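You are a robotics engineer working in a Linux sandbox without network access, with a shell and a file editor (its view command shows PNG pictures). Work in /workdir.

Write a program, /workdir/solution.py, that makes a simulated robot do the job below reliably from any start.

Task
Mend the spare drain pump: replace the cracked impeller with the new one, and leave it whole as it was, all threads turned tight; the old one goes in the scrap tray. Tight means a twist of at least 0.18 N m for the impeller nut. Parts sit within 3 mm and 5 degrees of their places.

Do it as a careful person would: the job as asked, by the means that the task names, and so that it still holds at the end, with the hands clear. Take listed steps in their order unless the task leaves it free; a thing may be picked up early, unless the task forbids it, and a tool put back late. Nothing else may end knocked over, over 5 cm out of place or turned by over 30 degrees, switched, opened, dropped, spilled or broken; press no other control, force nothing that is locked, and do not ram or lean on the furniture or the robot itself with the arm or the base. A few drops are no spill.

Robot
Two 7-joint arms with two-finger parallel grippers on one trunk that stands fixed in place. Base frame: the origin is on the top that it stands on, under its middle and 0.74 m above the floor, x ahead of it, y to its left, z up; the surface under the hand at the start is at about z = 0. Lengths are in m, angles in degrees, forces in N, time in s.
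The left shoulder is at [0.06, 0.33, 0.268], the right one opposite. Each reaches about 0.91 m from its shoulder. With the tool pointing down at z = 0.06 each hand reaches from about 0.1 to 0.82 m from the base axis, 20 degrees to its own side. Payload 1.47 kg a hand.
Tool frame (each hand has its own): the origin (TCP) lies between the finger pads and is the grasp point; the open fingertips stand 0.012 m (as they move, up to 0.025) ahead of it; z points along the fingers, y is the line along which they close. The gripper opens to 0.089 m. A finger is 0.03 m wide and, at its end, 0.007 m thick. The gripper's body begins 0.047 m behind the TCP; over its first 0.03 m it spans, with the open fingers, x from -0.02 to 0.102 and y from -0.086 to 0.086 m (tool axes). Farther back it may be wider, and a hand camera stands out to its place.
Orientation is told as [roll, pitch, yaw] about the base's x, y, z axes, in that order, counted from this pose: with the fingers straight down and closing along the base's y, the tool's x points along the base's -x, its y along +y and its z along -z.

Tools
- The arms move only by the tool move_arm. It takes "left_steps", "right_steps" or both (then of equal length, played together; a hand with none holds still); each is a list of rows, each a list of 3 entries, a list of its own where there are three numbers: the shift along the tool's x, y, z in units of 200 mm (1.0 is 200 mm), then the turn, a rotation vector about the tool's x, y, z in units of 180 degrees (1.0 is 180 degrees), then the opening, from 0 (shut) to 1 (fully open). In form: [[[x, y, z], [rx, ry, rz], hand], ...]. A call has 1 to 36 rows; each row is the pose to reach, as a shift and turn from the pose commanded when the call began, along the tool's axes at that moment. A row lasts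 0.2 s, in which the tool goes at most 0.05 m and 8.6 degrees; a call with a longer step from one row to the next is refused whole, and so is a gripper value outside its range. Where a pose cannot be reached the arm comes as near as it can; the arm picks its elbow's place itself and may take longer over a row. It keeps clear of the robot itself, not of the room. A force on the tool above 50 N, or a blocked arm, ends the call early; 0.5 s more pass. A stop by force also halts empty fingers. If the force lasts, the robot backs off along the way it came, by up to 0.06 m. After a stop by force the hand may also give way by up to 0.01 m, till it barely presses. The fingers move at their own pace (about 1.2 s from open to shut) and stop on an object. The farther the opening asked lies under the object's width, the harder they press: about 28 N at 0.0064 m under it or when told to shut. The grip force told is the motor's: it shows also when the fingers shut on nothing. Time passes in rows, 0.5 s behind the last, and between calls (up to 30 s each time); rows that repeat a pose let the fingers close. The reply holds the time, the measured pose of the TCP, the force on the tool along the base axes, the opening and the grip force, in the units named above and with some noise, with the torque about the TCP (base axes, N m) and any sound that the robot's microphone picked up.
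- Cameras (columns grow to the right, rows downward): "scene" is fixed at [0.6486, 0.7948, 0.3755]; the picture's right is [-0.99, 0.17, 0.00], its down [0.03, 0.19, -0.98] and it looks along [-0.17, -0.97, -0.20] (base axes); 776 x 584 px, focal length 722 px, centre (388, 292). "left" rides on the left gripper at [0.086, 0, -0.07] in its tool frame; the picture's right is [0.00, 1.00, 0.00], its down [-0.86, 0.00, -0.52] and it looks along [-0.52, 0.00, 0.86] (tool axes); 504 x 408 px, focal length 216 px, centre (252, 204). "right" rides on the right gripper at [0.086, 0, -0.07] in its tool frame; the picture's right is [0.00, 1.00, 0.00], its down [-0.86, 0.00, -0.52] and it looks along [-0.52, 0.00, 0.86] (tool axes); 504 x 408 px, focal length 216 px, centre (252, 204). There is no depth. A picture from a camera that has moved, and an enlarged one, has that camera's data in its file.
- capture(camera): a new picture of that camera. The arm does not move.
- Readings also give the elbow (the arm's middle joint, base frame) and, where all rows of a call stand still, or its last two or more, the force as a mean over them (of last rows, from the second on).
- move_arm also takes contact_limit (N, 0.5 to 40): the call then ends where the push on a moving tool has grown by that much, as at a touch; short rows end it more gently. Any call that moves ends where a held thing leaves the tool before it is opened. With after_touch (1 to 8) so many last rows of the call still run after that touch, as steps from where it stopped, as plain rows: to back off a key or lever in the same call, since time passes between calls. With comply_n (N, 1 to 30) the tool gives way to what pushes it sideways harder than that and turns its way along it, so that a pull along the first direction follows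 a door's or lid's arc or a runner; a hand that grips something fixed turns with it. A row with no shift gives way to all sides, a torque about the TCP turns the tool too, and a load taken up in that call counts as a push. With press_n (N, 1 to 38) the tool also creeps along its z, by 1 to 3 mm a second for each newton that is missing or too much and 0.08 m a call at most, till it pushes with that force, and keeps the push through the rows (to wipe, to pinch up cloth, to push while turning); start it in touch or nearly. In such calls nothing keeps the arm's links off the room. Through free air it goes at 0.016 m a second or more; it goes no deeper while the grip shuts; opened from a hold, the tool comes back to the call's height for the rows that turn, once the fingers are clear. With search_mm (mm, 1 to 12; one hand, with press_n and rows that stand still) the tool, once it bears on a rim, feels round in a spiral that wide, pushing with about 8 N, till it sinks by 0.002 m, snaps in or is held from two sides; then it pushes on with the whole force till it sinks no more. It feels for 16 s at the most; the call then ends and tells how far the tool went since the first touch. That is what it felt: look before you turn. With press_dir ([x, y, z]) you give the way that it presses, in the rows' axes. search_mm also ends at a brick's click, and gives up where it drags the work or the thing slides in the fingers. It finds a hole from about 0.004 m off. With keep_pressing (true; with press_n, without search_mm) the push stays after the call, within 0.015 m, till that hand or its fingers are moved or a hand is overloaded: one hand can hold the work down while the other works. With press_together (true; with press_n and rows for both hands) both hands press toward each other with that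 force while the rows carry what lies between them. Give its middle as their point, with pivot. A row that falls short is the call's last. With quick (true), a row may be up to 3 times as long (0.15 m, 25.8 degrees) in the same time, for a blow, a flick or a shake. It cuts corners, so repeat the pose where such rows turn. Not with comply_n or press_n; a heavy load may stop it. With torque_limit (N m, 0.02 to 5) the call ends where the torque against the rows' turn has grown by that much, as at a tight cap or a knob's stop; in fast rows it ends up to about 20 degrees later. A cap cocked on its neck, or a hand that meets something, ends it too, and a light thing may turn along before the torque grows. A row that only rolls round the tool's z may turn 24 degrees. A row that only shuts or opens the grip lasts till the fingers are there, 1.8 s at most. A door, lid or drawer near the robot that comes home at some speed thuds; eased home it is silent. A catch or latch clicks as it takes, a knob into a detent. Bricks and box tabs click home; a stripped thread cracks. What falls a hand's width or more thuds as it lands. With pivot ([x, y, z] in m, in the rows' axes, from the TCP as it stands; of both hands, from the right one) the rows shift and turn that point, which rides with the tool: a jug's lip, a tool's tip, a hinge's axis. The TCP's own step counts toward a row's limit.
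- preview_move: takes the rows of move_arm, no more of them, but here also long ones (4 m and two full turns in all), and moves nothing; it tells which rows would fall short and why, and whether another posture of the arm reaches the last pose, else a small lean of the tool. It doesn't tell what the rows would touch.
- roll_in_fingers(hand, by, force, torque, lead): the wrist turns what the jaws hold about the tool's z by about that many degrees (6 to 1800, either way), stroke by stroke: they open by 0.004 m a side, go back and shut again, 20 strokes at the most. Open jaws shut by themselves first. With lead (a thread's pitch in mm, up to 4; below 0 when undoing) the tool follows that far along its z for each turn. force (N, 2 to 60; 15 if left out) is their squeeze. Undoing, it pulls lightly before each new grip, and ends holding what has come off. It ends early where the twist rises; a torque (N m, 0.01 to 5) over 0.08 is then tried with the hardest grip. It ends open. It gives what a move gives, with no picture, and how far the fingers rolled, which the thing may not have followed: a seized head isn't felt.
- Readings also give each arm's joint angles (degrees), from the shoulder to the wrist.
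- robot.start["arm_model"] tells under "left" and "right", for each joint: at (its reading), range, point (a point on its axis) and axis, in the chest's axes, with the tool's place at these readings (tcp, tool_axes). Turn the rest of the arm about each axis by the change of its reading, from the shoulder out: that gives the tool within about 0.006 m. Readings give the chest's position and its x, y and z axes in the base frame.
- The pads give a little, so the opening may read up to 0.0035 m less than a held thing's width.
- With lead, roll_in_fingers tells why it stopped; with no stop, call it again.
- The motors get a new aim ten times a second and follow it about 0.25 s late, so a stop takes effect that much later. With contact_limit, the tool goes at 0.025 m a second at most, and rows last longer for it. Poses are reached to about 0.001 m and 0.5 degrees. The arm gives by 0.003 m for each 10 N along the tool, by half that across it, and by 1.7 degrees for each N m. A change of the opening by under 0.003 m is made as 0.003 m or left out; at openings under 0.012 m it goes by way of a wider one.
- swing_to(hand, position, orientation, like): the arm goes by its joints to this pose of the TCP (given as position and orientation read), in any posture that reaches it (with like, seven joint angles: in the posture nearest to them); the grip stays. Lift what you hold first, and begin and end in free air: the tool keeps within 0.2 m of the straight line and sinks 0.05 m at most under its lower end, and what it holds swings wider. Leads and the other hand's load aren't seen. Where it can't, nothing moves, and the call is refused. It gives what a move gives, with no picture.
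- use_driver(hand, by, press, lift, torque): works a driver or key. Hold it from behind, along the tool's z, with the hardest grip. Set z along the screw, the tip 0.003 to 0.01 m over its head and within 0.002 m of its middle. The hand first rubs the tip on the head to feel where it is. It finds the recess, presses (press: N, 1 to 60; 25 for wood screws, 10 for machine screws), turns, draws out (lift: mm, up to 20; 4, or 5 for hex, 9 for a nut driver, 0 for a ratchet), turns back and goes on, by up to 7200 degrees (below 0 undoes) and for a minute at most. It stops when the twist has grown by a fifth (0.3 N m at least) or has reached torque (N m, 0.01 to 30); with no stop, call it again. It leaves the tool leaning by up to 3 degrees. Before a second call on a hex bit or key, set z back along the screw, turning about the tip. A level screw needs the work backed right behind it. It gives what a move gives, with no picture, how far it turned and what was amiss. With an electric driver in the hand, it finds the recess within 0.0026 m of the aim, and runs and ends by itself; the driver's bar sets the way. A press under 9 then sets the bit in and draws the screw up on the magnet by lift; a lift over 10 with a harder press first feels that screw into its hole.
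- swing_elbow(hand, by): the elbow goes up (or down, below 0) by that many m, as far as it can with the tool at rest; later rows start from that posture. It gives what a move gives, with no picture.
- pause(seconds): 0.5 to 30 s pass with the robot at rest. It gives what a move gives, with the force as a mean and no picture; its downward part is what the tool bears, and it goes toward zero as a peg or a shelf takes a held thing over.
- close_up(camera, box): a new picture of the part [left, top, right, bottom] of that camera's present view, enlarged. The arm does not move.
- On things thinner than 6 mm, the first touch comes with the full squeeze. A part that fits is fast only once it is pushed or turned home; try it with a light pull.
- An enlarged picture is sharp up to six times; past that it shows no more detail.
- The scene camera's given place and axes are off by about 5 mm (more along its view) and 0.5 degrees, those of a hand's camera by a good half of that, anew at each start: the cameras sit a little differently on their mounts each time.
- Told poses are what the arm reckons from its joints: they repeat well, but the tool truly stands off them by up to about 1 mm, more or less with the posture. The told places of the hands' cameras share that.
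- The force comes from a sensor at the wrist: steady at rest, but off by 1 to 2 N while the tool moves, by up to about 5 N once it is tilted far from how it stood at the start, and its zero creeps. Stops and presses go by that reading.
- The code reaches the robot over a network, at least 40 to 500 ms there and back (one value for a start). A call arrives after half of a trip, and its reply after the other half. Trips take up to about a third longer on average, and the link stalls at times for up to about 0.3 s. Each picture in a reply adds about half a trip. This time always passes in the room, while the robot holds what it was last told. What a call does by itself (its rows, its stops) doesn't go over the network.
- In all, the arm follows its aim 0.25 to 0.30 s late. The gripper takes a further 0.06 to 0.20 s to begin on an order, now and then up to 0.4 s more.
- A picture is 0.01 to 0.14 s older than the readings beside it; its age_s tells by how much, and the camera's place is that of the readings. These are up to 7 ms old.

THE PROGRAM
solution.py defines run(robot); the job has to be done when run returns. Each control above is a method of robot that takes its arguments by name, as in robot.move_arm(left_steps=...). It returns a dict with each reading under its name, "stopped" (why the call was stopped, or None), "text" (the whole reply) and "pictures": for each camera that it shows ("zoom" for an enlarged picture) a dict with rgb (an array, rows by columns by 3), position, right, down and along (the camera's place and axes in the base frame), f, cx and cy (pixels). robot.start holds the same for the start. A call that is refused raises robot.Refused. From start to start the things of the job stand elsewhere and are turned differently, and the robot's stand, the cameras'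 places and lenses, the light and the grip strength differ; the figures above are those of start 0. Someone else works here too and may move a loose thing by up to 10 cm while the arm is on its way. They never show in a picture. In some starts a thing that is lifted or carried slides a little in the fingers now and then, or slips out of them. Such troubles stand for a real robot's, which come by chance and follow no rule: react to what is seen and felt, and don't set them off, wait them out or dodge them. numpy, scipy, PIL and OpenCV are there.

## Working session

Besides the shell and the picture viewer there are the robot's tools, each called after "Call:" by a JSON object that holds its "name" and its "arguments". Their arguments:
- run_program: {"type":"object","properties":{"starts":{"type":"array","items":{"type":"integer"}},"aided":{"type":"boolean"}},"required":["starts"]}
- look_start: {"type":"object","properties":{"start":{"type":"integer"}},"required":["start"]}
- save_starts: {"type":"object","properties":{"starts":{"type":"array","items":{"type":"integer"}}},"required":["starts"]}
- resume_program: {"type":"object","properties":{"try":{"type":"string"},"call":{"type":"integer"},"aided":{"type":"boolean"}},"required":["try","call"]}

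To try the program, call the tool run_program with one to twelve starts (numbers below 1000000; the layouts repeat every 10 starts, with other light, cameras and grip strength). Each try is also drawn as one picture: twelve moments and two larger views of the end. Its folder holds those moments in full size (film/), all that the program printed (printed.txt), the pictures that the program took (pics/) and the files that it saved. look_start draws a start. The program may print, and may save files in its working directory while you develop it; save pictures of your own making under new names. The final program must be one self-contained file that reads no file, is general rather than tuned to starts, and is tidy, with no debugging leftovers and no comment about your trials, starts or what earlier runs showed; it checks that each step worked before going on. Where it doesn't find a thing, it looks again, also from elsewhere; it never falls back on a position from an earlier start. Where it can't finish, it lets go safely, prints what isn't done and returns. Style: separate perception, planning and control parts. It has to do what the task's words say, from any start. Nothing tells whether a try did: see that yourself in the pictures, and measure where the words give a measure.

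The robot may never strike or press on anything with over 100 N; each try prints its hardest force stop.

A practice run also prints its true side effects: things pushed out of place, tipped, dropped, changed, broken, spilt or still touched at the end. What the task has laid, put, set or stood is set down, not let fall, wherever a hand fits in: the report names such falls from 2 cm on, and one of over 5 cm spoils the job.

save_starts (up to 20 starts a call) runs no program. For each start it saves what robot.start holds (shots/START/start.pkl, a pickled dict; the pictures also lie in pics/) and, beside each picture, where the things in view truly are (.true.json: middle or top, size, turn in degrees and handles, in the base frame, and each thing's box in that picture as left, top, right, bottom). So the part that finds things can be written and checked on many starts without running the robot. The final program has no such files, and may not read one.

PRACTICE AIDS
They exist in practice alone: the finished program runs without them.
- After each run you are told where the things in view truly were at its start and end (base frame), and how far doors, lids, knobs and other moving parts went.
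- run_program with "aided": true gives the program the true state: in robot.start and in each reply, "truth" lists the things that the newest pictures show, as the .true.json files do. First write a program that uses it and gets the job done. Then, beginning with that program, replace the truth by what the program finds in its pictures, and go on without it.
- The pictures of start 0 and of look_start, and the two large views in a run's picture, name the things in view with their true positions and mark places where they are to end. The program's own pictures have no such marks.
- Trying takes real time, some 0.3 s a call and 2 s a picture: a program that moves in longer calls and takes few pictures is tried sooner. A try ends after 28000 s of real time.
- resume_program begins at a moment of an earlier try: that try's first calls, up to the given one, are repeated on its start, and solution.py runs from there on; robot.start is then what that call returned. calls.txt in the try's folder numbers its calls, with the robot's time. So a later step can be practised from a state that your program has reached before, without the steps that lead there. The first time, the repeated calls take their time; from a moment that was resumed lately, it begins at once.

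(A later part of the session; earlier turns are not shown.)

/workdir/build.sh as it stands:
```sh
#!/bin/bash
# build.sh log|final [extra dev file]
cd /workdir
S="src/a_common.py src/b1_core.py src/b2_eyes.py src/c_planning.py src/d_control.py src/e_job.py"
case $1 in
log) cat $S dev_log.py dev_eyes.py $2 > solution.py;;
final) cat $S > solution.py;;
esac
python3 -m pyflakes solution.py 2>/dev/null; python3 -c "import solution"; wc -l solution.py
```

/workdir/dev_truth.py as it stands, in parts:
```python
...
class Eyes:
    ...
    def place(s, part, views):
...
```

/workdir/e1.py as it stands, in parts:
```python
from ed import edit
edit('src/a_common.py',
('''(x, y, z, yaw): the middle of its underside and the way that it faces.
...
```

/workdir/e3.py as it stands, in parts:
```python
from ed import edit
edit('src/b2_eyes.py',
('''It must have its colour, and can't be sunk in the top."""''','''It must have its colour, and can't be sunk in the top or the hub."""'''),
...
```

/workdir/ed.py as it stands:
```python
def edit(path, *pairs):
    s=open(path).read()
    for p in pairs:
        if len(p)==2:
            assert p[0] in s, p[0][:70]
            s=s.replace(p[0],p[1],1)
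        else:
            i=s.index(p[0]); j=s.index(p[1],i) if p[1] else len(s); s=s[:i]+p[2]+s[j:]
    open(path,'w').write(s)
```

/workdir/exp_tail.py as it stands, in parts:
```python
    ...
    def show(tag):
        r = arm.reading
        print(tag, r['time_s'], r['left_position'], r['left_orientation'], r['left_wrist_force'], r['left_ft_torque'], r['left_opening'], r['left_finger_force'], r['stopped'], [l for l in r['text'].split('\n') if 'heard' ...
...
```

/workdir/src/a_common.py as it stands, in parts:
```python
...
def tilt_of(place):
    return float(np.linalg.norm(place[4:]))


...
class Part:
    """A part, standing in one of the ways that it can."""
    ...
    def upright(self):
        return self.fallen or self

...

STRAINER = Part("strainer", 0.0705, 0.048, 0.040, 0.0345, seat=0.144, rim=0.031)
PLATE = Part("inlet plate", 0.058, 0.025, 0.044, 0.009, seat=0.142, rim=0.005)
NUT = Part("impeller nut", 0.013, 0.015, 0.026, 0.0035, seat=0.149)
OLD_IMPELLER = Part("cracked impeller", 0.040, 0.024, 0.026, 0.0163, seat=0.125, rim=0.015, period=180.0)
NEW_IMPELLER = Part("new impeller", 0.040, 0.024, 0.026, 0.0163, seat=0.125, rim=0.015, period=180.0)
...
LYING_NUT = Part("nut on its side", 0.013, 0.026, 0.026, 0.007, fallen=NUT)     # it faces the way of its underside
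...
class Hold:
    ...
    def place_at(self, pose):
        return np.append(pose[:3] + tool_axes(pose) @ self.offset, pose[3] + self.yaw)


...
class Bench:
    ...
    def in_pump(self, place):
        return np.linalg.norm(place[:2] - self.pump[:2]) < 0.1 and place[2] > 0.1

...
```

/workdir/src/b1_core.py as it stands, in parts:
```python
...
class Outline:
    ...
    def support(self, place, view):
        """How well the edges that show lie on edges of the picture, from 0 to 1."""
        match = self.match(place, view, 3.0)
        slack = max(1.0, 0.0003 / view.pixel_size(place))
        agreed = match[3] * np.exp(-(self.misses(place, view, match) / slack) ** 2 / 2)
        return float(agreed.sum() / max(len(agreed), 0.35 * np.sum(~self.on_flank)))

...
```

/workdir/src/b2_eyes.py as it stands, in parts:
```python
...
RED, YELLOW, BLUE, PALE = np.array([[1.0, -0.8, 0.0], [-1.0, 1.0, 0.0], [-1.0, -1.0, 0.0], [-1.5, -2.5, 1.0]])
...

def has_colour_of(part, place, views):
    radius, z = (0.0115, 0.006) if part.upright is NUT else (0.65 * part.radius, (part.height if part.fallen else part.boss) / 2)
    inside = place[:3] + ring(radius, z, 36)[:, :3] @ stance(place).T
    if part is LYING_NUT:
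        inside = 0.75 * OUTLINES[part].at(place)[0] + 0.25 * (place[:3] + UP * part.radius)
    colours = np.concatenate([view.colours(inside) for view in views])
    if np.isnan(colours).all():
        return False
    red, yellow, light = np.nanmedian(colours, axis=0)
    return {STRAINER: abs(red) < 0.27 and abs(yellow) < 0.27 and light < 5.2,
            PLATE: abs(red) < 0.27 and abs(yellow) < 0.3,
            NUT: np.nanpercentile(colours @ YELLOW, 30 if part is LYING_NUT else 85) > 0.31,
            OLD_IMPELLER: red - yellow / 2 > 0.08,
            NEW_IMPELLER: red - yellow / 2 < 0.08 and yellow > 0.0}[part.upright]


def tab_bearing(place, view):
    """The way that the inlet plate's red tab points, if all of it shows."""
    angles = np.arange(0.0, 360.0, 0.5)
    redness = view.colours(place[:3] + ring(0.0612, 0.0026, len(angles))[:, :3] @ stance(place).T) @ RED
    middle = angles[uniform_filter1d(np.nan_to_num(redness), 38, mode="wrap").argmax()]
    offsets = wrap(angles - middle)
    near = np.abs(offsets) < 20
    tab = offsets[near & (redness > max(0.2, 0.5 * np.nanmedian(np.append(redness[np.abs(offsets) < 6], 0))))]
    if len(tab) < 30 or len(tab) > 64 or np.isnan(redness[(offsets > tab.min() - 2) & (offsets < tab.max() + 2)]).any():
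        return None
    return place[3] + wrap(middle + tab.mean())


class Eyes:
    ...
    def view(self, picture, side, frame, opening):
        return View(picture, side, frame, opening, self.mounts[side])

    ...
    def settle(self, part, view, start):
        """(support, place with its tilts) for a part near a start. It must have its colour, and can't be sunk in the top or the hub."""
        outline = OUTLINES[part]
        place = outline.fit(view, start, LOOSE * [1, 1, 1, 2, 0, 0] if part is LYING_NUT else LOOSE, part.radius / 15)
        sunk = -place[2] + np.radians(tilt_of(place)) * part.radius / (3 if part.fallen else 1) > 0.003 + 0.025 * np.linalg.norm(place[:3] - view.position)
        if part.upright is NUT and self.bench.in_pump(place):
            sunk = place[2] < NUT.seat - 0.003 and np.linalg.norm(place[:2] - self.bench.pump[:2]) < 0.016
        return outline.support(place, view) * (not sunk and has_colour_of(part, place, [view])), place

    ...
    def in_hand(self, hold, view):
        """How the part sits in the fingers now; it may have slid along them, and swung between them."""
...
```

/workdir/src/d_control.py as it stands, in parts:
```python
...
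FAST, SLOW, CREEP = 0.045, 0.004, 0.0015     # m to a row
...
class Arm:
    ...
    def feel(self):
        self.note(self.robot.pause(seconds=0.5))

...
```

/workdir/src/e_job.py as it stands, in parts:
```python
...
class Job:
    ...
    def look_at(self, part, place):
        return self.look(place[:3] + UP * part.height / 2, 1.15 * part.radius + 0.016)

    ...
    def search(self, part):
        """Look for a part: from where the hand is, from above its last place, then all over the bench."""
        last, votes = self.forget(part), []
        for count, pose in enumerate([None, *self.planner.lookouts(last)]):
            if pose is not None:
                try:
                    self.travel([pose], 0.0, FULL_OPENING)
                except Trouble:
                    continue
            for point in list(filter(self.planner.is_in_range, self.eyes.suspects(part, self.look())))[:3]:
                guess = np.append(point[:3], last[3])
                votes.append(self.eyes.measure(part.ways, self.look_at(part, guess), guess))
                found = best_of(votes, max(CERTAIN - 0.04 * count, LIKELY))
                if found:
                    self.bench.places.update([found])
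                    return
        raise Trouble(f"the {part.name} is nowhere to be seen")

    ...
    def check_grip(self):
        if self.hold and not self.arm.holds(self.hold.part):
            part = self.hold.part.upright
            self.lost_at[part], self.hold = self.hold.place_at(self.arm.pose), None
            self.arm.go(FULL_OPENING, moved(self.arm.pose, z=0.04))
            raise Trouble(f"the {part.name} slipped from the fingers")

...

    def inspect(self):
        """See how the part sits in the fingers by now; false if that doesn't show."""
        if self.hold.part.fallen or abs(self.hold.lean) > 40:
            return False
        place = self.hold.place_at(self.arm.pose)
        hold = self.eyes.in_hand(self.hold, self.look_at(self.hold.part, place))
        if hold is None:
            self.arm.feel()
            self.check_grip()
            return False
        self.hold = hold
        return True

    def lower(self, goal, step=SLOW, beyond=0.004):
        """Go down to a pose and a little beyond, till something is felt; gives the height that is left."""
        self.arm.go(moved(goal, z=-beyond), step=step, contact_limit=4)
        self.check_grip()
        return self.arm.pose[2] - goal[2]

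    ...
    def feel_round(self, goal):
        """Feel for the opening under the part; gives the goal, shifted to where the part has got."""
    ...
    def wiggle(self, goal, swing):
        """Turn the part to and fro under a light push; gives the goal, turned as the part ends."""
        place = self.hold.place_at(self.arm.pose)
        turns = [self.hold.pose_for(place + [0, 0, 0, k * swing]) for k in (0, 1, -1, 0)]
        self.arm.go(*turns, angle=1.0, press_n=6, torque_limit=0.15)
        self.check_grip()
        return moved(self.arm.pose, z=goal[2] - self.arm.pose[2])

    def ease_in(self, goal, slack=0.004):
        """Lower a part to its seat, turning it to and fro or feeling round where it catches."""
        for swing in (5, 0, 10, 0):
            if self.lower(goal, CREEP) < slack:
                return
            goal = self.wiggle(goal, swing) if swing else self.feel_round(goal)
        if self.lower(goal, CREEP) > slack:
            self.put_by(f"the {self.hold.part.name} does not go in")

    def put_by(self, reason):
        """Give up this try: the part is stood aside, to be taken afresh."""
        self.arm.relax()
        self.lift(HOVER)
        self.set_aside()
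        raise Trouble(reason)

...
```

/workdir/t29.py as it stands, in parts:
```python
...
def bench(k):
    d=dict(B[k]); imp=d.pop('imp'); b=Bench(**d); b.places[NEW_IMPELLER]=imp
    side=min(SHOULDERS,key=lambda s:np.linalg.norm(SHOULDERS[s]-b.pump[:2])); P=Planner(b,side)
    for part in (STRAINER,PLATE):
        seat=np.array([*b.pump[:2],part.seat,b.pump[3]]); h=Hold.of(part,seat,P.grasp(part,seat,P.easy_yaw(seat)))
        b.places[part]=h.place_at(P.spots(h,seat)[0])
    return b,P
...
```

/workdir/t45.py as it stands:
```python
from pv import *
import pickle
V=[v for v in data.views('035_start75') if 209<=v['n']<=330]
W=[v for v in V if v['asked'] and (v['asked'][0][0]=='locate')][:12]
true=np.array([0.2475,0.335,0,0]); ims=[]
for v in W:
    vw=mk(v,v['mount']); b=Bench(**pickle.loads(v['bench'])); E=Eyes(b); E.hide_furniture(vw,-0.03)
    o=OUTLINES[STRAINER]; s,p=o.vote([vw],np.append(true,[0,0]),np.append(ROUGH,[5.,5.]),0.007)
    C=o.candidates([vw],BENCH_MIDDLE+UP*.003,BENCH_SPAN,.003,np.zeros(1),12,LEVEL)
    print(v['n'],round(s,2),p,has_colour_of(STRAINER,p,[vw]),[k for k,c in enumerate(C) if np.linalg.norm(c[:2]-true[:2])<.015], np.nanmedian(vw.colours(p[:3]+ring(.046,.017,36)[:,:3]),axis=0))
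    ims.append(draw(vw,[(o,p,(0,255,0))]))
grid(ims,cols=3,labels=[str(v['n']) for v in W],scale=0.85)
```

```bash
cd /workdir && python3 - <<'E'
from ed import edit
edit('src/a_common.py',('STRAINER = Part("strainer", 0.0705, 0.048, 0.040,','STRAINER = Part("strainer", 0.0705, 0.048, 0.038,'))
edit('src/b2_eyes.py',
('def has_colour_of(part, place, views):\n','def has_colour_of(part, place, views):\n    """In the shade, where the light comes off the top, all colours turn warmer."""\n'),
('    return {STRAINER: abs(red) < 0.27 and','\n\ndef tab_bearing','''    shade = max(4.2 - light, 0.0)
    is_grey = max(abs(red), abs(yellow)) < 0.28 + 0.25 * shade
    return {STRAINER: is_grey and light < 5.25,
            PLATE: is_grey,
            NUT: np.nanpercentile(colours @ YELLOW, 30 if part is LYING_NUT else 85) > 0.31,
            OLD_IMPELLER: red - yellow / 2 > 0.06 + 0.03 * shade,
            NEW_IMPELLER: red - yellow / 2 < 0.08 + 0.05 * shade and yellow > 0.0}[part.upright]
'''),
('''can't be sunk in the top or the hub."""''','''can't be sunk in the top or the pump."""'''),
('        sunk = -place[2] + np','        return outline.support(place, view) * (not sunk','''        slack = 0.003 + 0.025 * np.linalg.norm(place[:3] - view.position)
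        if not self.bench.in_pump(place):
            sunk = place[2] - np.radians(tilt_of(place)) * part.radius / (3 if part.fallen else 1) < -slack
        elif part.upright is NUT:
            sunk = place[2] < NUT.seat - 0.003 and np.linalg.norm(place[:2] - self.bench.pump[:2]) < 0.016
        else:
            sunk = place[2] < part.upright.seat - slack
'''))
edit('src/e_job.py',
('CERTAIN - 0.04 * count','CERTAIN - 0.03 * count'),
('    def inspect(self):','    def lower(self','''    def seen_hold(self):
        """How the part sits in the fingers by now; None if that doesn't show."""
        if self.hold.part.fallen or abs(self.hold.lean) > 40:
            return None
        hold = self.eyes.in_hand(self.hold, self.look_at(self.hold.part, self.hold.place_at(self.arm.pose)))
        if hold is None:
            self.arm.feel()
            self.check_grip()
        return hold

    def inspect(self):
        """Take the hold to be as it shows; false if it doesn't show."""
        hold = self.seen_hold()
        self.hold = hold or self.hold
        return hold is not None

'''),
('    def ease_in(self','    def put_by','''    def goes_home(self, goal, slack=0.004):
        """Lower the held part; true if it gets to its seat, even if it has slid down in the fingers."""
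        if self.lower(goal, CREEP) < slack:
            return True
        hold = self.seen_hold()
        return hold is not None and hold.place_at(self.arm.pose)[2] < hold.part.seat + 0.0025

    def ease_in(self, goal):
        """Lower a part to its seat, turning it to and fro or feeling round where it catches."""
        for swing in (5, 0, 10, 0):
            if self.goes_home(goal):
                return
            goal = self.wiggle(goal, swing) if swing else self.feel_round(goal)
        if not self.goes_home(goal):
            self.put_by(f"the {self.hold.part.name} does not go in")

'''))
E
python3 t45.py 2>&1 | cut -c1-170; cat t36.py; grep -n "fit_strainer" -A70 runs/03*_start77/log.txt | grep -v "^--" | cut -c1-200 | sed -n 1,40p
```

```text
/workdir/t45.py:10: RuntimeWarning: All-NaN slice encountered
  print(v['n'],round(s,2),p,has_colour_of(STRAINER,p,[vw]),[k for k,c in enumerate(C) if np.linalg.norm(c[:2]-true[:2])<.015], np.nanmedian(vw.colours(p[:3]+ring(.046,.01
219 0.69 [ 0.2524  0.3354 -0.0009  0.0005 -0.0729  0.0309] True [0, 4] [0.2234 0.3439 3.2892]
226 0.58 [ 0.2535  0.3347 -0.0003 -0.0009 -0.304   0.6583] True [0, 4] [0.2398 0.3806 3.2206]
232 0.5 [0.2527 0.3366 0.0002 0.0019 0.4204 0.853 ] True [0] [0.2336 0.362  3.1456]
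238 0.7 [ 0.2519  0.3349  0.0005 -0.0028  0.0673 -0.6188] True [0] [0.2057 0.281  3.1998]
244 0.62 [ 0.2529  0.3344  0.0002 -0.0039  0.1573  0.14  ] True [0] [0.2387 0.3268 3.1034]
251 0.0 [0.2475 0.335  0.     0.     0.     0.    ] False [] [nan nan nan]
258 0.67 [ 0.2518  0.3357  0.0006 -0.0009  0.2928 -0.1262] True [0, 1] [0.2261 0.2996 3.1715]
265 0.61 [ 0.2526  0.334   0.0003 -0.0031  0.0769 -0.1239] True [0, 4] [0.2307 0.3144 3.1141]
272 0.0 [0.2475 0.335  0.     0.     0.     0.    ] False [] [nan nan nan]
279 0.65 [ 0.2517  0.3365  0.0006 -0.0038  0.2414  0.0711] True [0, 2, 4] [0.223  0.3129 3.1771]
285 0.59 [ 0.254   0.3339 -0.0004  0.0001 -1.0037  0.9129] True [0] [0.2531 0.3533 3.2107]
291 0.48 [ 0.2527  0.3365 -0.0003 -0.0005  0.4802  1.4264] True [1] [0.2398 0.3459 3.1611]
# regression: ordinary measure / in_hand views
from pv import *
import pickle,sys,glob
B=pickle.load(open('benches.pkl','rb')); S={}
for r in sorted(sum([glob.glob('runs/'+p+'*') for p in sys.argv[2:]],[]))[int(sys.argv[1])::2]:
    r=os.path.basename(r); d=B[int(r[-1])]
    for v in data.views(r,lambda a:a[0] in('measure','in_hand')):
        a=v['asked'][0]
        if a[1] not in PARTS or 'mount' not in v or (a[0]=='measure' and len(a)>3 and a[3]>1): continue
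        part=PARTS[a[1]]; e=Eyes(Bench(d['pump'],d['tray'],d['leaflet'])); view=mk(v,v['mount'])
        if a[0]=='measure': s=e.measure([part],view,a[2].copy())[0]
        else: s=1.0*(e.in_hand(Hold(part,*a[2:]),view) is not None)
        S.setdefault((a[0],part.name),[]).append(s)
        if s<0.55: print(r,v['file'][-13:],a[:2],round(s,2),v.get('result',[None])[0])
for k,x in sorted(S.items()): print(*k,len(x),np.percentile(x,[0,10,50]).round(2))
184:=== fit_strainer call 209 t 399.0
185-211 404.4 l travel<approach<pick 20 p 0.3298 0.1813 0.1182 o -0.1 0.2 151.2 F 0.0 0.3 0.3 Tz 0.01 w 0.0888 g 0.0 q 52 -24 -24 158 -14 45 11 ez 0.56 | 
186-      measure strainer [  0.3306   0.179    0.     226.8671] 0.79 true None
187-213 406.7 l grip<pick<take 3 p 0.331 0.1797 0.0825 o -0.1 0.1 151.2 F 0.1 0.0 0.1 Tz -0.01 w 0.0621 g 0.0 q 52 -17 -25 160 -12 36 9 ez 0.56 | 
188-214 408.6 l grip<pick<take 6 contact=5 p 0.3308 0.18 0.058 o -0.1 0.0 151.2 F -0.3 0.2 0.0 Tz 0.01 w 0.0621 g 0.0 q 53 -12 -26 161 -10 30 8 ez 0.57 | 
189-215 410.5 l grip<pick<take 1 p 0.3308 0.1801 0.0579 o -0.1 0.0 150.9 F -0.2 0.3 -0.1 Tz 0.02 w 0.0391 g 26.9 q 53 -12 -26 161 -10 30 8 ez 0.57 | 
190-216 411.9 l lift<pick<take 4 p 0.3305 0.1787 0.0742 o -0.1 0.1 150.9 F -0.1 0.2 -1.2 Tz 0.0 w 0.0391 g 26.8 q 52 -15 -25 160 -12 34 9 ez 0.56 | 
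191-217 412.8 l lift<pick<take 1 p 0.3309 0.1799 0.0989 o -0.1 0.1 150.8 F 0.0 0.1 -1.2 Tz 0.0 w 0.0391 g 27.3 q 54 -20 -27 159 -14 40 10 ez 0.56 | 
192-      hold [ 0.0005 -0.      0.0572] 75.9 0.0 change [ 0.0005 -0.     -0.0009] -0.0 [np.float64(0.74)] true None
193:220 416.0 l travel<bring<fit_strainer 12 p 0.13 0.0799 0.2582 o -0.1 0.0 103.9 F -0.1 0.2 -1.0 Tz 0.01 w 0.0391 g 26.6 q 76 -44 -2 149 -1 76 0 ez 0.51 | 
194-      hold [ 0.     -0.      0.0576] 75.9 0.0 change [-0.0005  0.      0.0005] 0.0 [np.float64(0.67)] true None
195:222 417.0 l bring<fit_strainer<_attempt 1 p 0.1307 0.0809 0.2336 o -0.1 0.0 104.1 F 0.0 0.2 -1.0 Tz 0.01 w 0.0391 g 26.6 q 77 -44 -2 152 -2 72 0 ez 0.52 | 
196:223 421.9 l lower<ease_in<fit_strainer 25 contact=4 p 0.1303 0.0798 0.2059 o 0.0 0.1 104.1 F -0.3 0.5 0.3 Tz 0.01 w 0.0384 g 24.7 q 77 -43 -2 156 -2 66 0 ez 0.52 | stopped in row 22 (left hand): t
197:224 428.1 l wiggle<ease_in<fit_strainer 22 press_n=6 torque_=0.15 p 0.1302 0.0796 0.2059 o 0.0 0.1 104.2 F -0.8 2.2 4.4 Tz -0.05 w 0.0384 g 25.6 q 76 -43 -2 156 -1 66 0 ez 0.52 | 
198:225 429.5 l lower<ease_in<fit_strainer 6 contact=4 p 0.13 0.0807 0.2061 o 0.1 0.3 104.2 F -0.7 -1.8 0.0 Tz 0.0 w 0.0384 g 24.9 q 76 -43 -2 157 -1 66 0 ez 0.52 | stopped in row 4 (left hand): the f
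199:226 446.7 l feel_round<ease_in<fit_strainer 2 press_n=8 search_=4 p 0.1296 0.0803 0.2058 o 0.1 -0.4 105.4 F 1.6 -0.3 7.7 Tz -0.01 w 0.0384 g 25.2 q 75 -43 0 156 0 67 0 ez 0.52 |  the left tool wen
200:227 447.5 l feel_round<ease_in<fit_strainer 1 p 0.1294 0.0801 0.206 o -0.1 -0.2 105.4 F 3.5 -1.7 3.9 Tz 0.0 w 0.0384 g 25.4 q 75 -43 0 156 0 67 0 ez 0.52 | 
201:228 448.6 l lower<ease_in<fit_strainer 6 contact=4 p 0.1295 0.0801 0.206 o 0.0 -0.1 105.5 F 2.1 -1.4 0.2 Tz 0.01 w 0.0384 g 24.7 q 75 -43 0 156 0 67 0 ez 0.52 | stopped in row 3 (left hand): the f
202:229 458.5 l wiggle<ease_in<fit_strainer 36 press_n=6 torque_=0.15 p 0.1296 0.08 0.2058 o 0.1 0.2 99.3 F 1.2 -0.4 5.4 Tz -0.01 w 0.0384 g 25.7 q 75 -43 -1 157 0 66 -6 ez 0.52 | 
203:230 459.5 l wiggle<ease_in<fit_strainer 7 press_n=6 torque_=0.15 p 0.1297 0.0802 0.206 o 0.0 0.1 99.8 F 0.8 -0.6 0.4 Tz 0.01 w 0.0384 g 25.4 q 75 -43 -1 157 0 66 -5 ez 0.52 | stopped in row 3 (lef
204:231 460.7 l lower<ease_in<fit_strainer 6 contact=4 p 0.1296 0.0801 0.2059 o 0.0 0.1 99.8 F 1.0 -0.4 0.3 Tz 0.0 w 0.0384 g 25.0 q 75 -43 -1 157 0 66 -5 ez 0.52 | stopped in row 3 (left hand): the f
205:232 478.0 l feel_round<ease_in<fit_strainer 2 press_n=8 search_=4 p 0.1294 0.0779 0.2059 o -0.3 -1.2 101.6 F 6.7 15.2 11.1 Tz -0.01 w 0.0384 g 24.9 q 73 -41 1 155 1 67 -4 ez 0.52 |  the left tool 
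206:233 479.0 l feel_round<ease_in<fit_strainer 2 p 0.1297 0.0793 0.2057 o 0.1 0.1 101.7 F 3.5 6.8 2.6 Tz -0.02 w 0.0384 g 25.2 q 73 -43 1 156 1 66 -5 ez 0.52 | 
207:234 480.1 l lower<ease_in<fit_strainer 6 contact=4 p 0.1297 0.0795 0.2058 o 0.1 0.2 101.8 F 2.3 3.4 1.7 Tz 0.0 w 0.0384 g 24.4 q 73 -43 1 157 1 66 -5 ez 0.52 | stopped in row 3 (left hand): the fo
208-235 480.9 l relax<put_by<ease_in 1 p 0.1298 0.0794 0.2057 o 0.0 0.3 101.4 F 2.4 6.2 3.0 Tz 0.02 w 0.0384 g 25.3 q 73 -43 1 157 1 66 -5 ez 0.52 | 
209-236 481.7 l relax<put_by<ease_in 1 p 0.1298 0.0794 0.2057 o 0.0 0.4 101.4 F 2.4 6.1 3.0 Tz 0.01 w 0.0384 g 24.8 q 73 -43 1 157 1 66 -5 ez 0.52 | 
210-237 482.8 l relax<put_by<ease_in 2 p 0.1298 0.0794 0.2057 o 0.0 0.4 101.4 F 2.4 6.1 2.9 Tz 0.01 w 0.0384 g 25.1 q 73 -43 1 157 1 66 -5 ez 0.52 | 
211-238 484.4 l lift<put_by<ease_in 5 p 0.1287 0.078 0.2219 o 0.2 0.9 101.3 F 0.1 0.3 -1.3 Tz 0.0 w 0.0384 g 24.9 q 73 -44 1 155 1 69 -5 ez 0.52 | 
212-239 485.2 l lift<put_by<ease_in 1 p 0.1293 0.0793 0.2655 o 0.5 0.4 101.8 F 0.0 0.4 -1.2 Tz 0.0 w 0.0384 g 25.3 q 73 -45 1 148 1 77 -5 ez 0.51 | 
213-241 488.9 l travel<set_down<set_aside 14 p 0.3302 0.1788 0.1168 o 0.3 0.4 150.9 F 0.1 0.2 -1.3 Tz 0.0 w 0.038 g 23.6 q 47 -23 -19 158 -10 43 8 ez 0.56 | 
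214-      hold [ 0.     -0.      0.0638] 75.9 0.0 change [0.     0.     0.0062] -0.0 [np.float64(0.74)] true None
215-243 489.9 l set_down<set_aside<put_by 1 p 0.3301 0.1786 0.0817 o 0.2 -0.1 150.8 F -0.1 0.1 -0.8 Tz 0.01 w 0.038 g 24.0 q 48 -16 -20 160 -9 36 6 ez 0.56 | 
216-244 491.9 l lower<set_down<set_aside 8 contact=4 p 0.3297 0.1793 0.064 o 0.2 -0.1 150.8 F -0.1 0.3 0.3 Tz -0.01 w 0.038 g 24.5 q 48 -12 -20 161 -8 31 6 ez 0.57 | stopped in row 7 (left hand): the 
217-245 493.5 l release<set_down<set_aside 3 p 0.3297 0.1788 0.1246 o 0.2 0.0 150.8 F 0.2 0.4 0.4 Tz 0.0 w 0.0623 g 0.0 q 46 -24 -18 157 -10 46 7 ez 0.56 | 
218-Trouble: the strainer does not go in.
219-247 496.2 l travel<approach<pick 6 p 0.3294 0.18 0.1176 o 0.2 -0.2 151.3 F 0.0 0.3 0.2 Tz 0.01 w 0.0888 g 0.1 q 46 -23 -18 158 -10 44 8 ez 0.56 | 
220-      measure strainer [  0.3298   0.1797   0.     226.8674] 0.77 true None
221-249 498.2 l grip<pick<take 3 p 0.3303 0.1799 0.0816 o 0.2 -0.1 150.8 F -0.1 0.3 0.1 Tz 0.0 w 0.0621 g 0.0 q 47 -16 -19 160 -9 36 6 ez 0.56 | 
222-250 500.0 l grip<pick<take 6 contact=5 p 0.3295 0.1799 0.0577 o 0.2 -0.1 150.7 F 0.0 0.1 0.2 Tz 0.0 w 0.0621 g 0.0 q 47 -11 -20 161 -7 30 5 ez 0.56 | 
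223-251 501.6 l grip<pick<take 1 p 0.3298 0.1798 0.0579 o -0.1 0.1 150.8 F 0.2 0.2 0.1 Tz 0.03 w 0.0389 g 28.0 q 47 -11 -19 161 -8 30 5 ez 0.56 | 
```

```bash
cd /workdir && ls runs | tail -25 | tr '\n' ' '; (timeout 560 python3 t36.py 0 033 034 > o0.txt 2>&1 &  timeout 560 python3 t36.py 1 033 034 > o1.txt 2>&1; wait); cat o0.txt o1.txt | grep -v Warn | cut -c1-150
```

```text
030_start55 030_start56 030_start57 030_start58 031_start55 031_start56 031_start57 031_start58 032_start56 032_start58 033_start50 033_start51 033_start54 033_start60 034_start71 034_start72 034_start73 034_start74 034_start75 034_start76 034_start77 034_start78 034_start79 034_start80 035_start75 033_start54 /100_zoom.png ('in_hand', 'inlet plate') 0.0 None
034_start75 /308_zoom.png ('measure', 'new impeller') 0.14 0.13624287039985708
in_hand cracked impeller 14 [1. 1. 1.]
in_hand impeller nut 22 [1. 1. 1.]
in_hand inlet plate 23 [0. 1. 1.]
in_hand new impeller 106 [1. 1. 1.]
in_hand strainer 25 [1. 1. 1.]
measure cracked impeller 7 [0.72 0.72 0.73]
measure impeller nut 15 [0.84 0.85 0.9 ]
measure inlet plate 15 [0.79 0.81 0.84]
measure new impeller 14 [0.14 0.75 0.81]
measure strainer 17 [0.76 0.77 0.81]
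in_hand cracked impeller 14 [1. 1. 1.]
in_hand impeller nut 27 [1. 1. 1.]
in_hand inlet plate 29 [1. 1. 1.]
in_hand new impeller 18 [1. 1. 1.]
in_hand strainer 26 [1. 1. 1.]
measure cracked impeller 7 [0.71 0.72 0.75]
measure impeller nut 18 [0.83 0.84 0.89]
measure inlet plate 20 [0.75 0.81 0.84]
measure new impeller 14 [0.69 0.76 0.81]
measure strainer 19 [0.74 0.77 0.82]
```

```bash
cd /workdir && rm -rf keep/src_v3 && cp -r src keep/src_v3 && ./build.sh log && df -h /workdir | tail -1
```

```text
1973 solution.py
/dev/vda        252G  3.8G   78G   5% /
```

Call:
{"name": "run_program", "arguments": {"starts": [81,82,83,84,85,86,87,88,89,90]}}

```text
start 81: the program ran to its end; ended at 481 s after 255 calls; force stops 0; side effects: none; picture: runs/036_start81/film.png
truly, at the start (base frame, m): new impeller middle [0.05, -0.121, 0.012], turned -70.0 degrees; pump strainer middle [0.13, 0.08, 0.168], turned -90.0 degrees; scrap tray inside top [0.23, -0.119, 0.004], turned -82.0 degrees; drain pump leaflet middle [0.452, -0.12, 0.133], turned -97.0 degrees; scrap tray middle [0.23, -0.119, 0.014], turned -82.0 degrees
truly, at the end (base frame, m): inlet plate middle [0.125, 0.08, 0.155], turned -89.0 degrees; impeller nut middle [0.13, 0.08, 0.157], turned 34.0 degrees; pump strainer middle [0.13, 0.08, 0.168], turned -89.0 degrees; cracked impeller middle [0.23, -0.118, 0.016], turned -54.0 degrees; scrap tray inside top [0.23, -0.119, 0.004], turned -82.0 degrees
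fit_nut 174 Trouble: the impeller nut slipped from the fingers.
withdraw 255 The pump is mended.

start 82: the program ran to its end; ended at 471 s after 246 calls; force stops 0; side effects: none; picture: runs/036_start82/film.png
truly, at the start (base frame, m): new impeller middle [0.001, -0.127, 0.012], turned -135.0 degrees; pump strainer middle [0.13, 0.08, 0.168], turned -90.0 degrees; scrap tray inside top [0.176, -0.158, 0.004], turned -114.0 degrees; drain pump leaflet middle [0.452, -0.015, 0.133], turned -86.0 degrees; scrap tray middle [0.176, -0.158, 0.014], turned -114.0 degrees
truly, at the end (base frame, m): new impeller middle [0.13, 0.081, 0.137], turned 90.0 degrees; impeller nut middle [0.13, 0.08, 0.157], turned 35.0 degrees; pump strainer middle [0.13, 0.08, 0.168], turned -88.0 degrees; cracked impeller middle [0.175, -0.158, 0.016], turned -62.0 degrees; scrap tray inside top [0.176, -0.158, 0.004], turned -114.0 degrees
withdraw 246 The pump is mended.

start 83: the program ran to its end; ended at 505 s after 265 calls; force stops 0; side effects: none; picture: runs/036_start83/film.png
truly, at the start (base frame, m): new impeller middle [0.046, -0.228, 0.012], turned 91.0 degrees; pump strainer middle [0.13, 0.08, 0.168], turned -90.0 degrees; scrap tray inside top [0.201, -0.1, 0.004], turned -89.0 degrees; drain pump leaflet middle [0.438, -0.05, 0.133], turned -101.0 degrees; scrap tray middle [0.201, -0.1, 0.014], turned -89.0 degrees
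truly, at the end (base frame, m): new impeller middle [0.13, 0.08, 0.137], turned -90.0 degrees; inlet plate middle [0.125, 0.08, 0.155], turned -89.0 degrees; impeller nut middle [0.13, 0.08, 0.157], turned 93.0 degrees; pump strainer middle [0.13, 0.08, 0.168], turned -90.0 degrees; cracked impeller middle [0.191, -0.111, 0.016], turned -87.0 degrees; scrap tray inside top [0.201, -0.1, 0.004], turned -89.0 degrees; scrap tray middle [0.201, -0.1, 0.014], turned -89.0 degrees
withdraw 265 The pump is mended.

start 84: the program ran to its end; ended at 437 s after 225 calls; force stops 0; side effects: none; picture: runs/036_start84/film.png
truly, at the start (base frame, m): new impeller middle [0.003, -0.203, 0.012], turned 77.0 degrees; pump strainer middle [0.13, 0.03, 0.168], turned -90.0 degrees; scrap tray inside top [0.205, -0.215, 0.004], turned -105.0 degrees; drain pump leaflet middle [0.433, -0.209, 0.133], turned -85.0 degrees; scrap tray middle [0.205, -0.215, 0.014], turned -105.0 degrees
truly, at the end (base frame, m): new impeller middle [0.13, 0.031, 0.137], turned -90.0 degrees; pump strainer middle [0.13, 0.03, 0.168], turned -92.0 degrees; cracked impeller middle [0.205, -0.214, 0.016], turned -87.0 degrees; scrap tray inside top [0.205, -0.215, 0.004], turned -105.0 degrees
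withdraw 225 The pump is mended.

start 85: the program ran to its end; ended at 275 s after 144 calls; force stops 0; side effects: none; picture: runs/036_start85/film.png
truly, at the start (base frame, m): new impeller middle [0.0, -0.17, 0.012], turned 152.0 degrees; pump strainer middle [0.13, 0.08, 0.168], turned -90.0 degrees; scrap tray inside top [0.191, -0.151, 0.004], turned -102.0 degrees; drain pump leaflet middle [0.424, -0.006, 0.133], turned -83.0 degrees; scrap tray middle [0.191, -0.151, 0.014], turned -102.0 degrees
truly, at the end (base frame, m): new impeller middle [0.0, -0.17, 0.012], turned 152.0 degrees; inlet plate middle [0.514, 0.314, 0.013], turned 78.0 degrees; impeller nut middle [0.255, 0.0, 0.008], turned -15.0 degrees; pump strainer middle [0.331, 0.315, 0.024], turned -19.0 degrees; cracked impeller middle [0.186, -0.149, 0.016], turned -55.0 degrees; scrap tray inside top [0.191, -0.151, 0.004], turned -102.0 degrees; scrap tray middle [0.191, -0.151, 0.014], turned -102.0 degrees
fit_impeller 140 Trouble: no fitting pose is in reach.
<lambda> 144 Not done: fit the new impeller; tighten the nut; put back the inlet plate; put back the strainer.

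start 86: the program ran to its end; ended at 413 s after 226 calls; force stops 0; side effects: none; picture: runs/036_start86/film.png
truly, at the start (base frame, m): new impeller middle [0.012, -0.179, 0.012], turned 174.0 degrees; pump strainer middle [0.13, 0.08, 0.168], turned -90.0 degrees; scrap tray inside top [0.178, -0.15, 0.004], turned -123.0 degrees; drain pump leaflet middle [0.436, -0.176, 0.133], turned -99.0 degrees; scrap tray middle [0.178, -0.15, 0.014], turned -123.0 degrees
truly, at the end (base frame, m): new impeller middle [0.13, 0.08, 0.137], turned 90.0 degrees; impeller nut middle [0.13, 0.08, 0.157], turned 33.0 degrees; pump strainer middle [0.13, 0.08, 0.168], turned -89.0 degrees; cracked impeller middle [0.177, -0.15, 0.016], turned -60.0 degrees; scrap tray inside top [0.178, -0.15, 0.004], turned -123.0 degrees
withdraw 226 The pump is mended.

start 87: the program ran to its end; ended at 464 s after 230 calls; force stops 0; side effects: none; picture: runs/036_start87/film.png
truly, at the start (base frame, m): new impeller middle [0.071, -0.195, 0.012], turned -12.0 degrees; pump strainer middle [0.13, 0.08, 0.168], turned -90.0 degrees; scrap tray inside top [0.205, -0.183, 0.004], turned -87.0 degrees; drain pump leaflet middle [0.438, -0.146, 0.133], turned -80.0 degrees; scrap tray middle [0.205, -0.183, 0.014], turned -87.0 degrees
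truly, at the end (base frame, m): new impeller middle [0.13, 0.08, 0.137], turned -87.0 degrees; pump strainer middle [0.13, 0.08, 0.168], turned -92.0 degrees; cracked impeller middle [0.202, -0.183, 0.016], turned -59.0 degrees; scrap tray inside top [0.205, -0.183, 0.004], turned -87.0 degrees
withdraw 230 The pump is mended.

start 88: the program ran to its end; ended at 417 s after 222 calls; force stops 0; side effects: none; picture: runs/036_start88/film.png
truly, at the start (base frame, m): new impeller middle [0.08, -0.2, 0.012], turned -50.0 degrees; pump strainer middle [0.13, 0.03, 0.168], turned -90.0 degrees; scrap tray inside top [0.257, -0.187, 0.004], turned -121.0 degrees; drain pump leaflet middle [0.476, -0.176, 0.133], turned -93.0 degrees; scrap tray middle [0.257, -0.187, 0.014], turned -121.0 degrees
truly, at the end (base frame, m): new impeller middle [0.13, 0.03, 0.137], turned -89.0 degrees; inlet plate middle [0.126, 0.03, 0.155], turned -89.0 degrees; pump strainer middle [0.13, 0.03, 0.168], turned -93.0 degrees; cracked impeller middle [0.258, -0.187, 0.016], turned -81.0 degrees; scrap tray inside top [0.257, -0.187, 0.004], turned -121.0 degrees
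withdraw 222 The pump is mended.

start 89: the program ran to its end; ended at 547 s after 245 calls; force stops 0; side effects: none; picture: runs/036_start89/film.png
truly, at the start (base frame, m): new impeller middle [0.002, -0.141, 0.012], turned 121.0 degrees; pump strainer middle [0.13, 0.08, 0.168], turned -90.0 degrees; scrap tray inside top [0.16, -0.189, 0.004], turned -97.0 degrees; drain pump leaflet middle [0.409, -0.08, 0.133], turned -98.0 degrees; scrap tray middle [0.16, -0.189, 0.014], turned -97.0 degrees
truly, at the end (base frame, m): new impeller middle [0.13, 0.081, 0.137], turned -90.0 degrees; pump strainer middle [0.13, 0.08, 0.168], turned -93.0 degrees; cracked impeller middle [0.162, -0.189, 0.016], turned 26.0 degrees; scrap tray inside top [0.16, -0.189, 0.004], turned -97.0 degrees; drain pump leaflet middle [0.409, -0.08, 0.133], turned -98.0 degrees
withdraw 245 The pump is mended.

start 90: the program ran to its end; ended at 412 s after 220 calls; force stops 0; side effects: none; picture: runs/036_start90/film.png
truly, at the start (base frame, m): new impeller middle [0.531, 0.046, 0.012], turned -113.0 degrees; inlet plate middle [0.424, -0.13, 0.155], turned 90.0 degrees; pump strainer middle [0.42, -0.13, 0.168], turned 90.0 degrees; scrap tray inside top [0.374, 0.104, 0.004], turned 99.0 degrees; drain pump leaflet middle [0.177, 0.009, 0.133], turned 90.0 degrees; scrap tray middle [0.374, 0.104, 0.014], turned 99.0 degrees
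truly, at the end (base frame, m): new impeller middle [0.42, -0.13, 0.137], turned -90.0 degrees; inlet plate middle [0.424, -0.13, 0.155], turned 90.0 degrees; pump strainer middle [0.42, -0.13, 0.168], turned 90.0 degrees; cracked impeller middle [0.374, 0.104, 0.016], turned 109.0 degrees; scrap tray inside top [0.374, 0.104, 0.004], turned 99.0 degrees; drain pump leaflet middle [0.177, 0.009, 0.133], turned 90.0 degrees
withdraw 220 The pump is mended.
```

```bash
cd /workdir && grep -n "bench\|sight" runs/036_start85/log.txt | grep -v travel | cut -c1-220; grep -n "=== fit_impeller" -B8 -A45 runs/036_start85/log.txt | cut -c1-260; for d in runs/0[23]*5; do echo $d $(grep -h " bench" $d/log.txt | cut -c1-200); grep -A3 "=== fit_impeller" $d/log.txt | cut -c1-170 | sed -n 2,3p; done
```

```text
8:      bench True [  0.1303   0.0836   0.     180.2718] [  0.19  -0.15   0.   167.5 ] [  0.424  -0.007   0.    186.   ] [-0.0021 -0.1636 -0.     50.1095]
10:=== sight_strainer call 15 t 27.5
18:      sight [  0.13     0.0807   0.     180.2718] [ 0.0041  0.0011 -0.0043 -0.     -0.0014  0.0001] true None
34:=== sight_plate call 46 t 64.0
42:      sight [  0.1301   0.0807   0.     179.866 ] [ 0.0044  0.0007 -0.0048  0.0004 -0.0002  0.0007] true None
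102-      tray [  0.1894  -0.1495   0.     167.9069] [np.float64(0.63)]
103-126 221.1 l travel<set_down<scrap_impeller 6 p 0.189 -0.149 0.1041 o 0.1 -0.1 135.1 F -0.2 0.3 -0.4 Tz 0.0 w 0.0264 g 27.7 q 46 17 30 120 -11 46 38 ez 0.54 | 
104-      hold [ 0.0003 -0.      0.0409] 17.8 0.0 change [ 0.0001 -0.      0.0004] 3.2 [np.float64(0.56)] true None
105-128 222.1 l set_down<scrap_impeller<_attempt 1 p 0.1889 -0.1492 0.0633 o 0.1 0.0 135.0 F 0.0 0.4 -0.4 Tz 0.01 w 0.0264 g 27.8 q 48 22 28 122 -15 40 41 ez 0.52 | 
106-129 224.1 l lower<set_down<scrap_impeller 7 contact=4 p 0.189 -0.1497 0.0446 o 0.1 -0.1 135.1 F -0.1 0.1 0.2 Tz 0.0 w 0.0264 g 28.1 q 48 24 27 122 -17 38 42 ez 0.52 | stopped in row 7 (left hand): the force on the tool changed by as much as was asked; the 
107-130 225.8 l release<set_down<scrap_impeller 3 p 0.1891 -0.1491 0.1048 o 0.1 0.0 135.1 F 0.0 0.2 0.1 Tz 0.0 w 0.048 g 0.0 q 46 16 30 121 -11 46 38 ez 0.54 | 
108-      suspects cracked impeller [ 0.1866 -0.1494  0.0041 35.217 ] [-0.0915 -0.2397  0.0028  0.1119] [ 0.1763 -0.1629  0.0031 40.5903] true None
109-      measure cracked impeller [  0.1864  -0.149    0.004  214.7311] 0.74 true None
110:=== fit_impeller call 132 t 225.8
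111-134 231.6 l travel<approach<pick 13 p -0.0022 -0.1632 0.1001 o -0.1 -0.3 62.9 F -0.2 0.3 0.2 Tz 0.0 w 0.0888 g 0.0 q 56 20 43 120 -19 47 -6 ez 0.53 | 
112-      measure new impeller [-0.     -0.1695  0.     61.2687] 0.85 true None
113-136 233.8 l grip<pick<take 3 p 0.0 -0.1691 0.0654 o -0.1 0.1 62.9 F -0.2 0.1 -0.3 Tz 0.0 w 0.0484 g 0.0 q 59 25 40 120 -24 43 -4 ez 0.52 | 
114-137 235.8 l grip<pick<take 7 contact=5 p 0.0002 -0.1696 0.0402 o -0.1 0.1 62.9 F -0.2 0.1 0.0 Tz 0.01 w 0.0484 g 0.0 q 61 28 37 120 -27 40 -1 ez 0.51 | 
115-138 237.2 l grip<pick<take 1 p 0.0002 -0.1695 0.0404 o -0.1 0.1 62.9 F 0.1 0.1 -0.1 Tz 0.01 w 0.026 g 28.2 q 61 28 37 120 -27 40 -1 ez 0.51 | 
116-139 238.6 l lift<pick<take 4 p -0.0002 -0.1694 0.0578 o -0.2 0.1 62.9 F -0.1 0.1 -0.4 Tz 0.0 w 0.026 g 27.7 q 60 26 39 120 -25 42 -3 ez 0.51 | 
117-140 239.3 l lift<pick<take 1 p -0.0004 -0.1697 0.0804 o 0.5 -0.2 62.9 F 0.0 0.4 -0.9 Tz -0.01 w 0.026 g 27.7 q 58 24 41 119 -22 45 -5 ez 0.52 | 
118-      hold [ 0.0003 -0.      0.0393] -1.7 0.0 change [ 0.0003  0.     -0.0015] -0.2 [np.float64(0.71)] true None
119-Trouble: no fitting pose is in reach.
120-Trouble: no fitting pose is in reach.
121-Trouble: no fitting pose is in reach.
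122-Trouble: no fitting pose is in reach.
123-Trouble: no fitting pose is in reach.
124-Trouble: no fitting pose is in reach.
125-Trouble: no fitting pose is in reach.
126-Trouble: no fitting pose is in reach.
127-Trouble: no fitting pose is in reach.
128-Trouble: no fitting pose is in reach.
129-=== withdraw call 141 t 239.3
130-=== <lambda> call 141 t 239.3
131-Trouble: no fitting pose is in reach.
132-Trouble: no fitting pose is in reach.
133-Trouble: no fitting pose is in reach.
134-Trouble: no fitting pose is in reach.
135-Trouble: no fitting pose is in reach.
136-Trouble: no fitting pose is in reach.
137-Trouble: no fitting pose is in reach.
138-Trouble: no fitting pose is in reach.
139-Trouble: no fitting pose is in reach.
140-Trouble: no fitting pose is in reach.
141-142 272.5 l lower<withdraw<_attempt 12 contact=4 p 0.0001 -0.17 0.0404 o -0.2 0.2 62.9 F -0.1 -0.1 0.2 Tz 0.0 w 0.026 g 27.4 q 61 28 37 120 -27 40 -1 ez 0.51 | stopped in row 12 (left hand): the force on the tool changed by as much as was asked; the comman
142-143 274.4 l release<withdraw<_attempt 3 p 0.0001 -0.1696 0.1007 o -0.2 0.2 62.9 F 0.1 -0.1 0.0 Tz 0.01 w 0.048 g 0.1 q 56 21 43 119 -20 47 -6 ez 0.53 | 
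143-144 275.4 l withdraw<_attempt<_run_code 8 p -0.0002 -0.1701 0.1542 o 0.0 -0.1 62.5 F -0.3 -0.1 -0.5 Tz 0.01 w 0.048 g 0.1 q 54 16 46 116 -14 54 -11 ez 0.54 |  left hand out of reach, approached as far as the arm can: row 2 (row 2: the arm would meet the ot
144-Not done: fit the new impeller; tighten the nut; put back the inlet plate; put back the strainer.
runs/021_start15
runs/023_start25 bench [ 0.13 0.08 0. -180. ] [ 0.192 -0.151 0. -192. ] [ 0.424 -0.006 0. -173. ]
136 257.2 l travel<approach<grip 17 p -0.0005 -0.1701 0.1016 o 0.1 -0.2 43.2 F 0.3 -0.5 -0.4 Tz -0.01 w 0.0884 q 70 18 28 119 -12 46 -32 ez 0.53 | 
      truth new impeller [0.0, -0.17, 0.012] 152.0 tilt 0 [0.0, 0.024]
runs/024_start35 bench True [ 0.1344 0.0794 0. 180.3112] [ 0.1925 -0.15 0. 167.5 ] [ 0.424 0. 0. 186. ] [ 0.0019 -0.1676 -0. 50.3093]
132 235.1 l travel<approach<grip 17 p 0.0012 -0.1681 0.1008 o 0.1 -0.3 43.2 F 0.2 -0.6 0.3 Tz 0.01 w 0.0888 q 53 22 46 119 -22 48 -25 ez 0.53 | 
      measure new impeller [ 0.0004 -0.1698  0.     61.5936] [np.float64(0.83)] err [0.4 0.2 0. ] -0.4 tilt 0.0
runs/025_start45 bench True [ 0.1302 0.0778 0. 180.054 ] [ 0.1925 -0.1525 0. 170. ] [ 0.424 -0.007 0. 186. ] [ 0.0012 -0.1707 -0. 50.3199]
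136 264.9 l travel<approach<grip 17 p 0.0021 -0.1702 0.1018 o 0.0 -0.1 43.4 F 0.3 0.1 0.2 Tz 0.0 w 0.0885 q 71 18 27 119 -11 46 -32 ez 0.53 | 
      measure new impeller [ 0.     -0.1706 -0.     61.6125] [np.float64(0.84)] true None
runs/027_start55 bench True [ 0.131 0.0792 0. 180.0033] [ 0.1925 -0.15 0. 167.5 ] [ 0.424 0. 0. 186. ] [ 0.0011 -0.1701 0. 19.266 ]
runs/030_start55 bench True [ 0.1309 0.0793 0. 180.6196] [ 0.1925 -0.1525 0. 167.5 ] [ 0.424 0. 0. 186. ] [ 0.0008 -0.1697 0. 11.0393]
134 262.3 l travel<_drop_travel<approach 17 p 0.0008 -0.1694 0.101 o 0.2 0.1 43.0 F 0.7 0.2 0.2 Tz 0.01 w 0.0885 g 0.1 q 52 23 47 118 -22 48 -24 ez 0.52 | 
      measure new impeller [-0.0008 -0.1703  0.     61.8353] 0.83 err [-0.8 -0.3  0. ] -0.2 tilt 0
runs/031_start55 bench True [ 0.1308 0.0792 0. 180.611 ] [ 0.1925 -0.1525 0. 167.5 ] [ 0.424 0. 0. 186. ] [ 0.0008 -0.1698 0. 10.8004]
133 258.5 l travel<_drop_travel<approach 17 p 0.0006 -0.1702 0.1008 o 0.0 -0.4 43.4 F 0.5 -0.1 0.7 Tz 0.0 w 0.0885 g 0.0 q 58 21 41 118 -19 48 -26 ez 0.53 | 
      measure new impeller [-0.0008 -0.1704  0.     61.8809] 0.82 err [-0.8 -0.4  0. ] -0.1 tilt 0
runs/034_start75 bench True [ 0.1301 0.0752 0. 180.2094] [ 0.1925 -0.15 0. 167.5 ] [ 0.424 0. 0. 186. ] [ 0.0082 -0.1694 -0. 49.795 ]
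260 613.9 l travel<approach<pick 17 p 0.0078 -0.1691 0.101 o 0.2 -0.1 43.9 F -0.2 -0.2 -0.3 Tz -0.01 w 0.0884 g 0.1 q 62 19 36 119 -15 46 -29 ez 0.53 | 
      measure new impeller [  0.0268  -0.1683   0.     -12.5985] 0.14 true None
runs/035_start75 bench True [ 0.1313 0.0754 0. 180.3215] [ 0.1925 -0.15 0. 170. ] [ 0.424 0. 0. 186. ] [ 0.0089 -0.1691 -0. 10.9229]
135 241.8 l travel<approach<pick 17 p 0.0086 -0.1691 0.1012 o 0.3 -0.3 44.1 F -0.7 0.2 -0.5 Tz 0.0 w 0.0884 g 0.1 q 55 21 43 118 -20 48 -26 ez 0.53 | 
      measure new impeller [ 0.0003 -0.1705  0.     61.7114] 0.85 true None
runs/036_start85 bench True [ 0.1303 0.0836 0. 180.2718] [ 0.19 -0.15 0. 167.5 ] [ 0.424 -0.007 0. 186. ] [-0.0021 -0.1636 -0. 50.1095]
134 231.6 l travel<approach<pick 13 p -0.0022 -0.1632 0.1001 o -0.1 -0.3 62.9 F -0.2 0.3 0.2 Tz 0.0 w 0.0888 g 0.0 q 56 20 43 120 -19 47 -6 ez 0.53 | 
      measure new impeller [-0.     -0.1695  0.     61.2687] 0.85 true None
```

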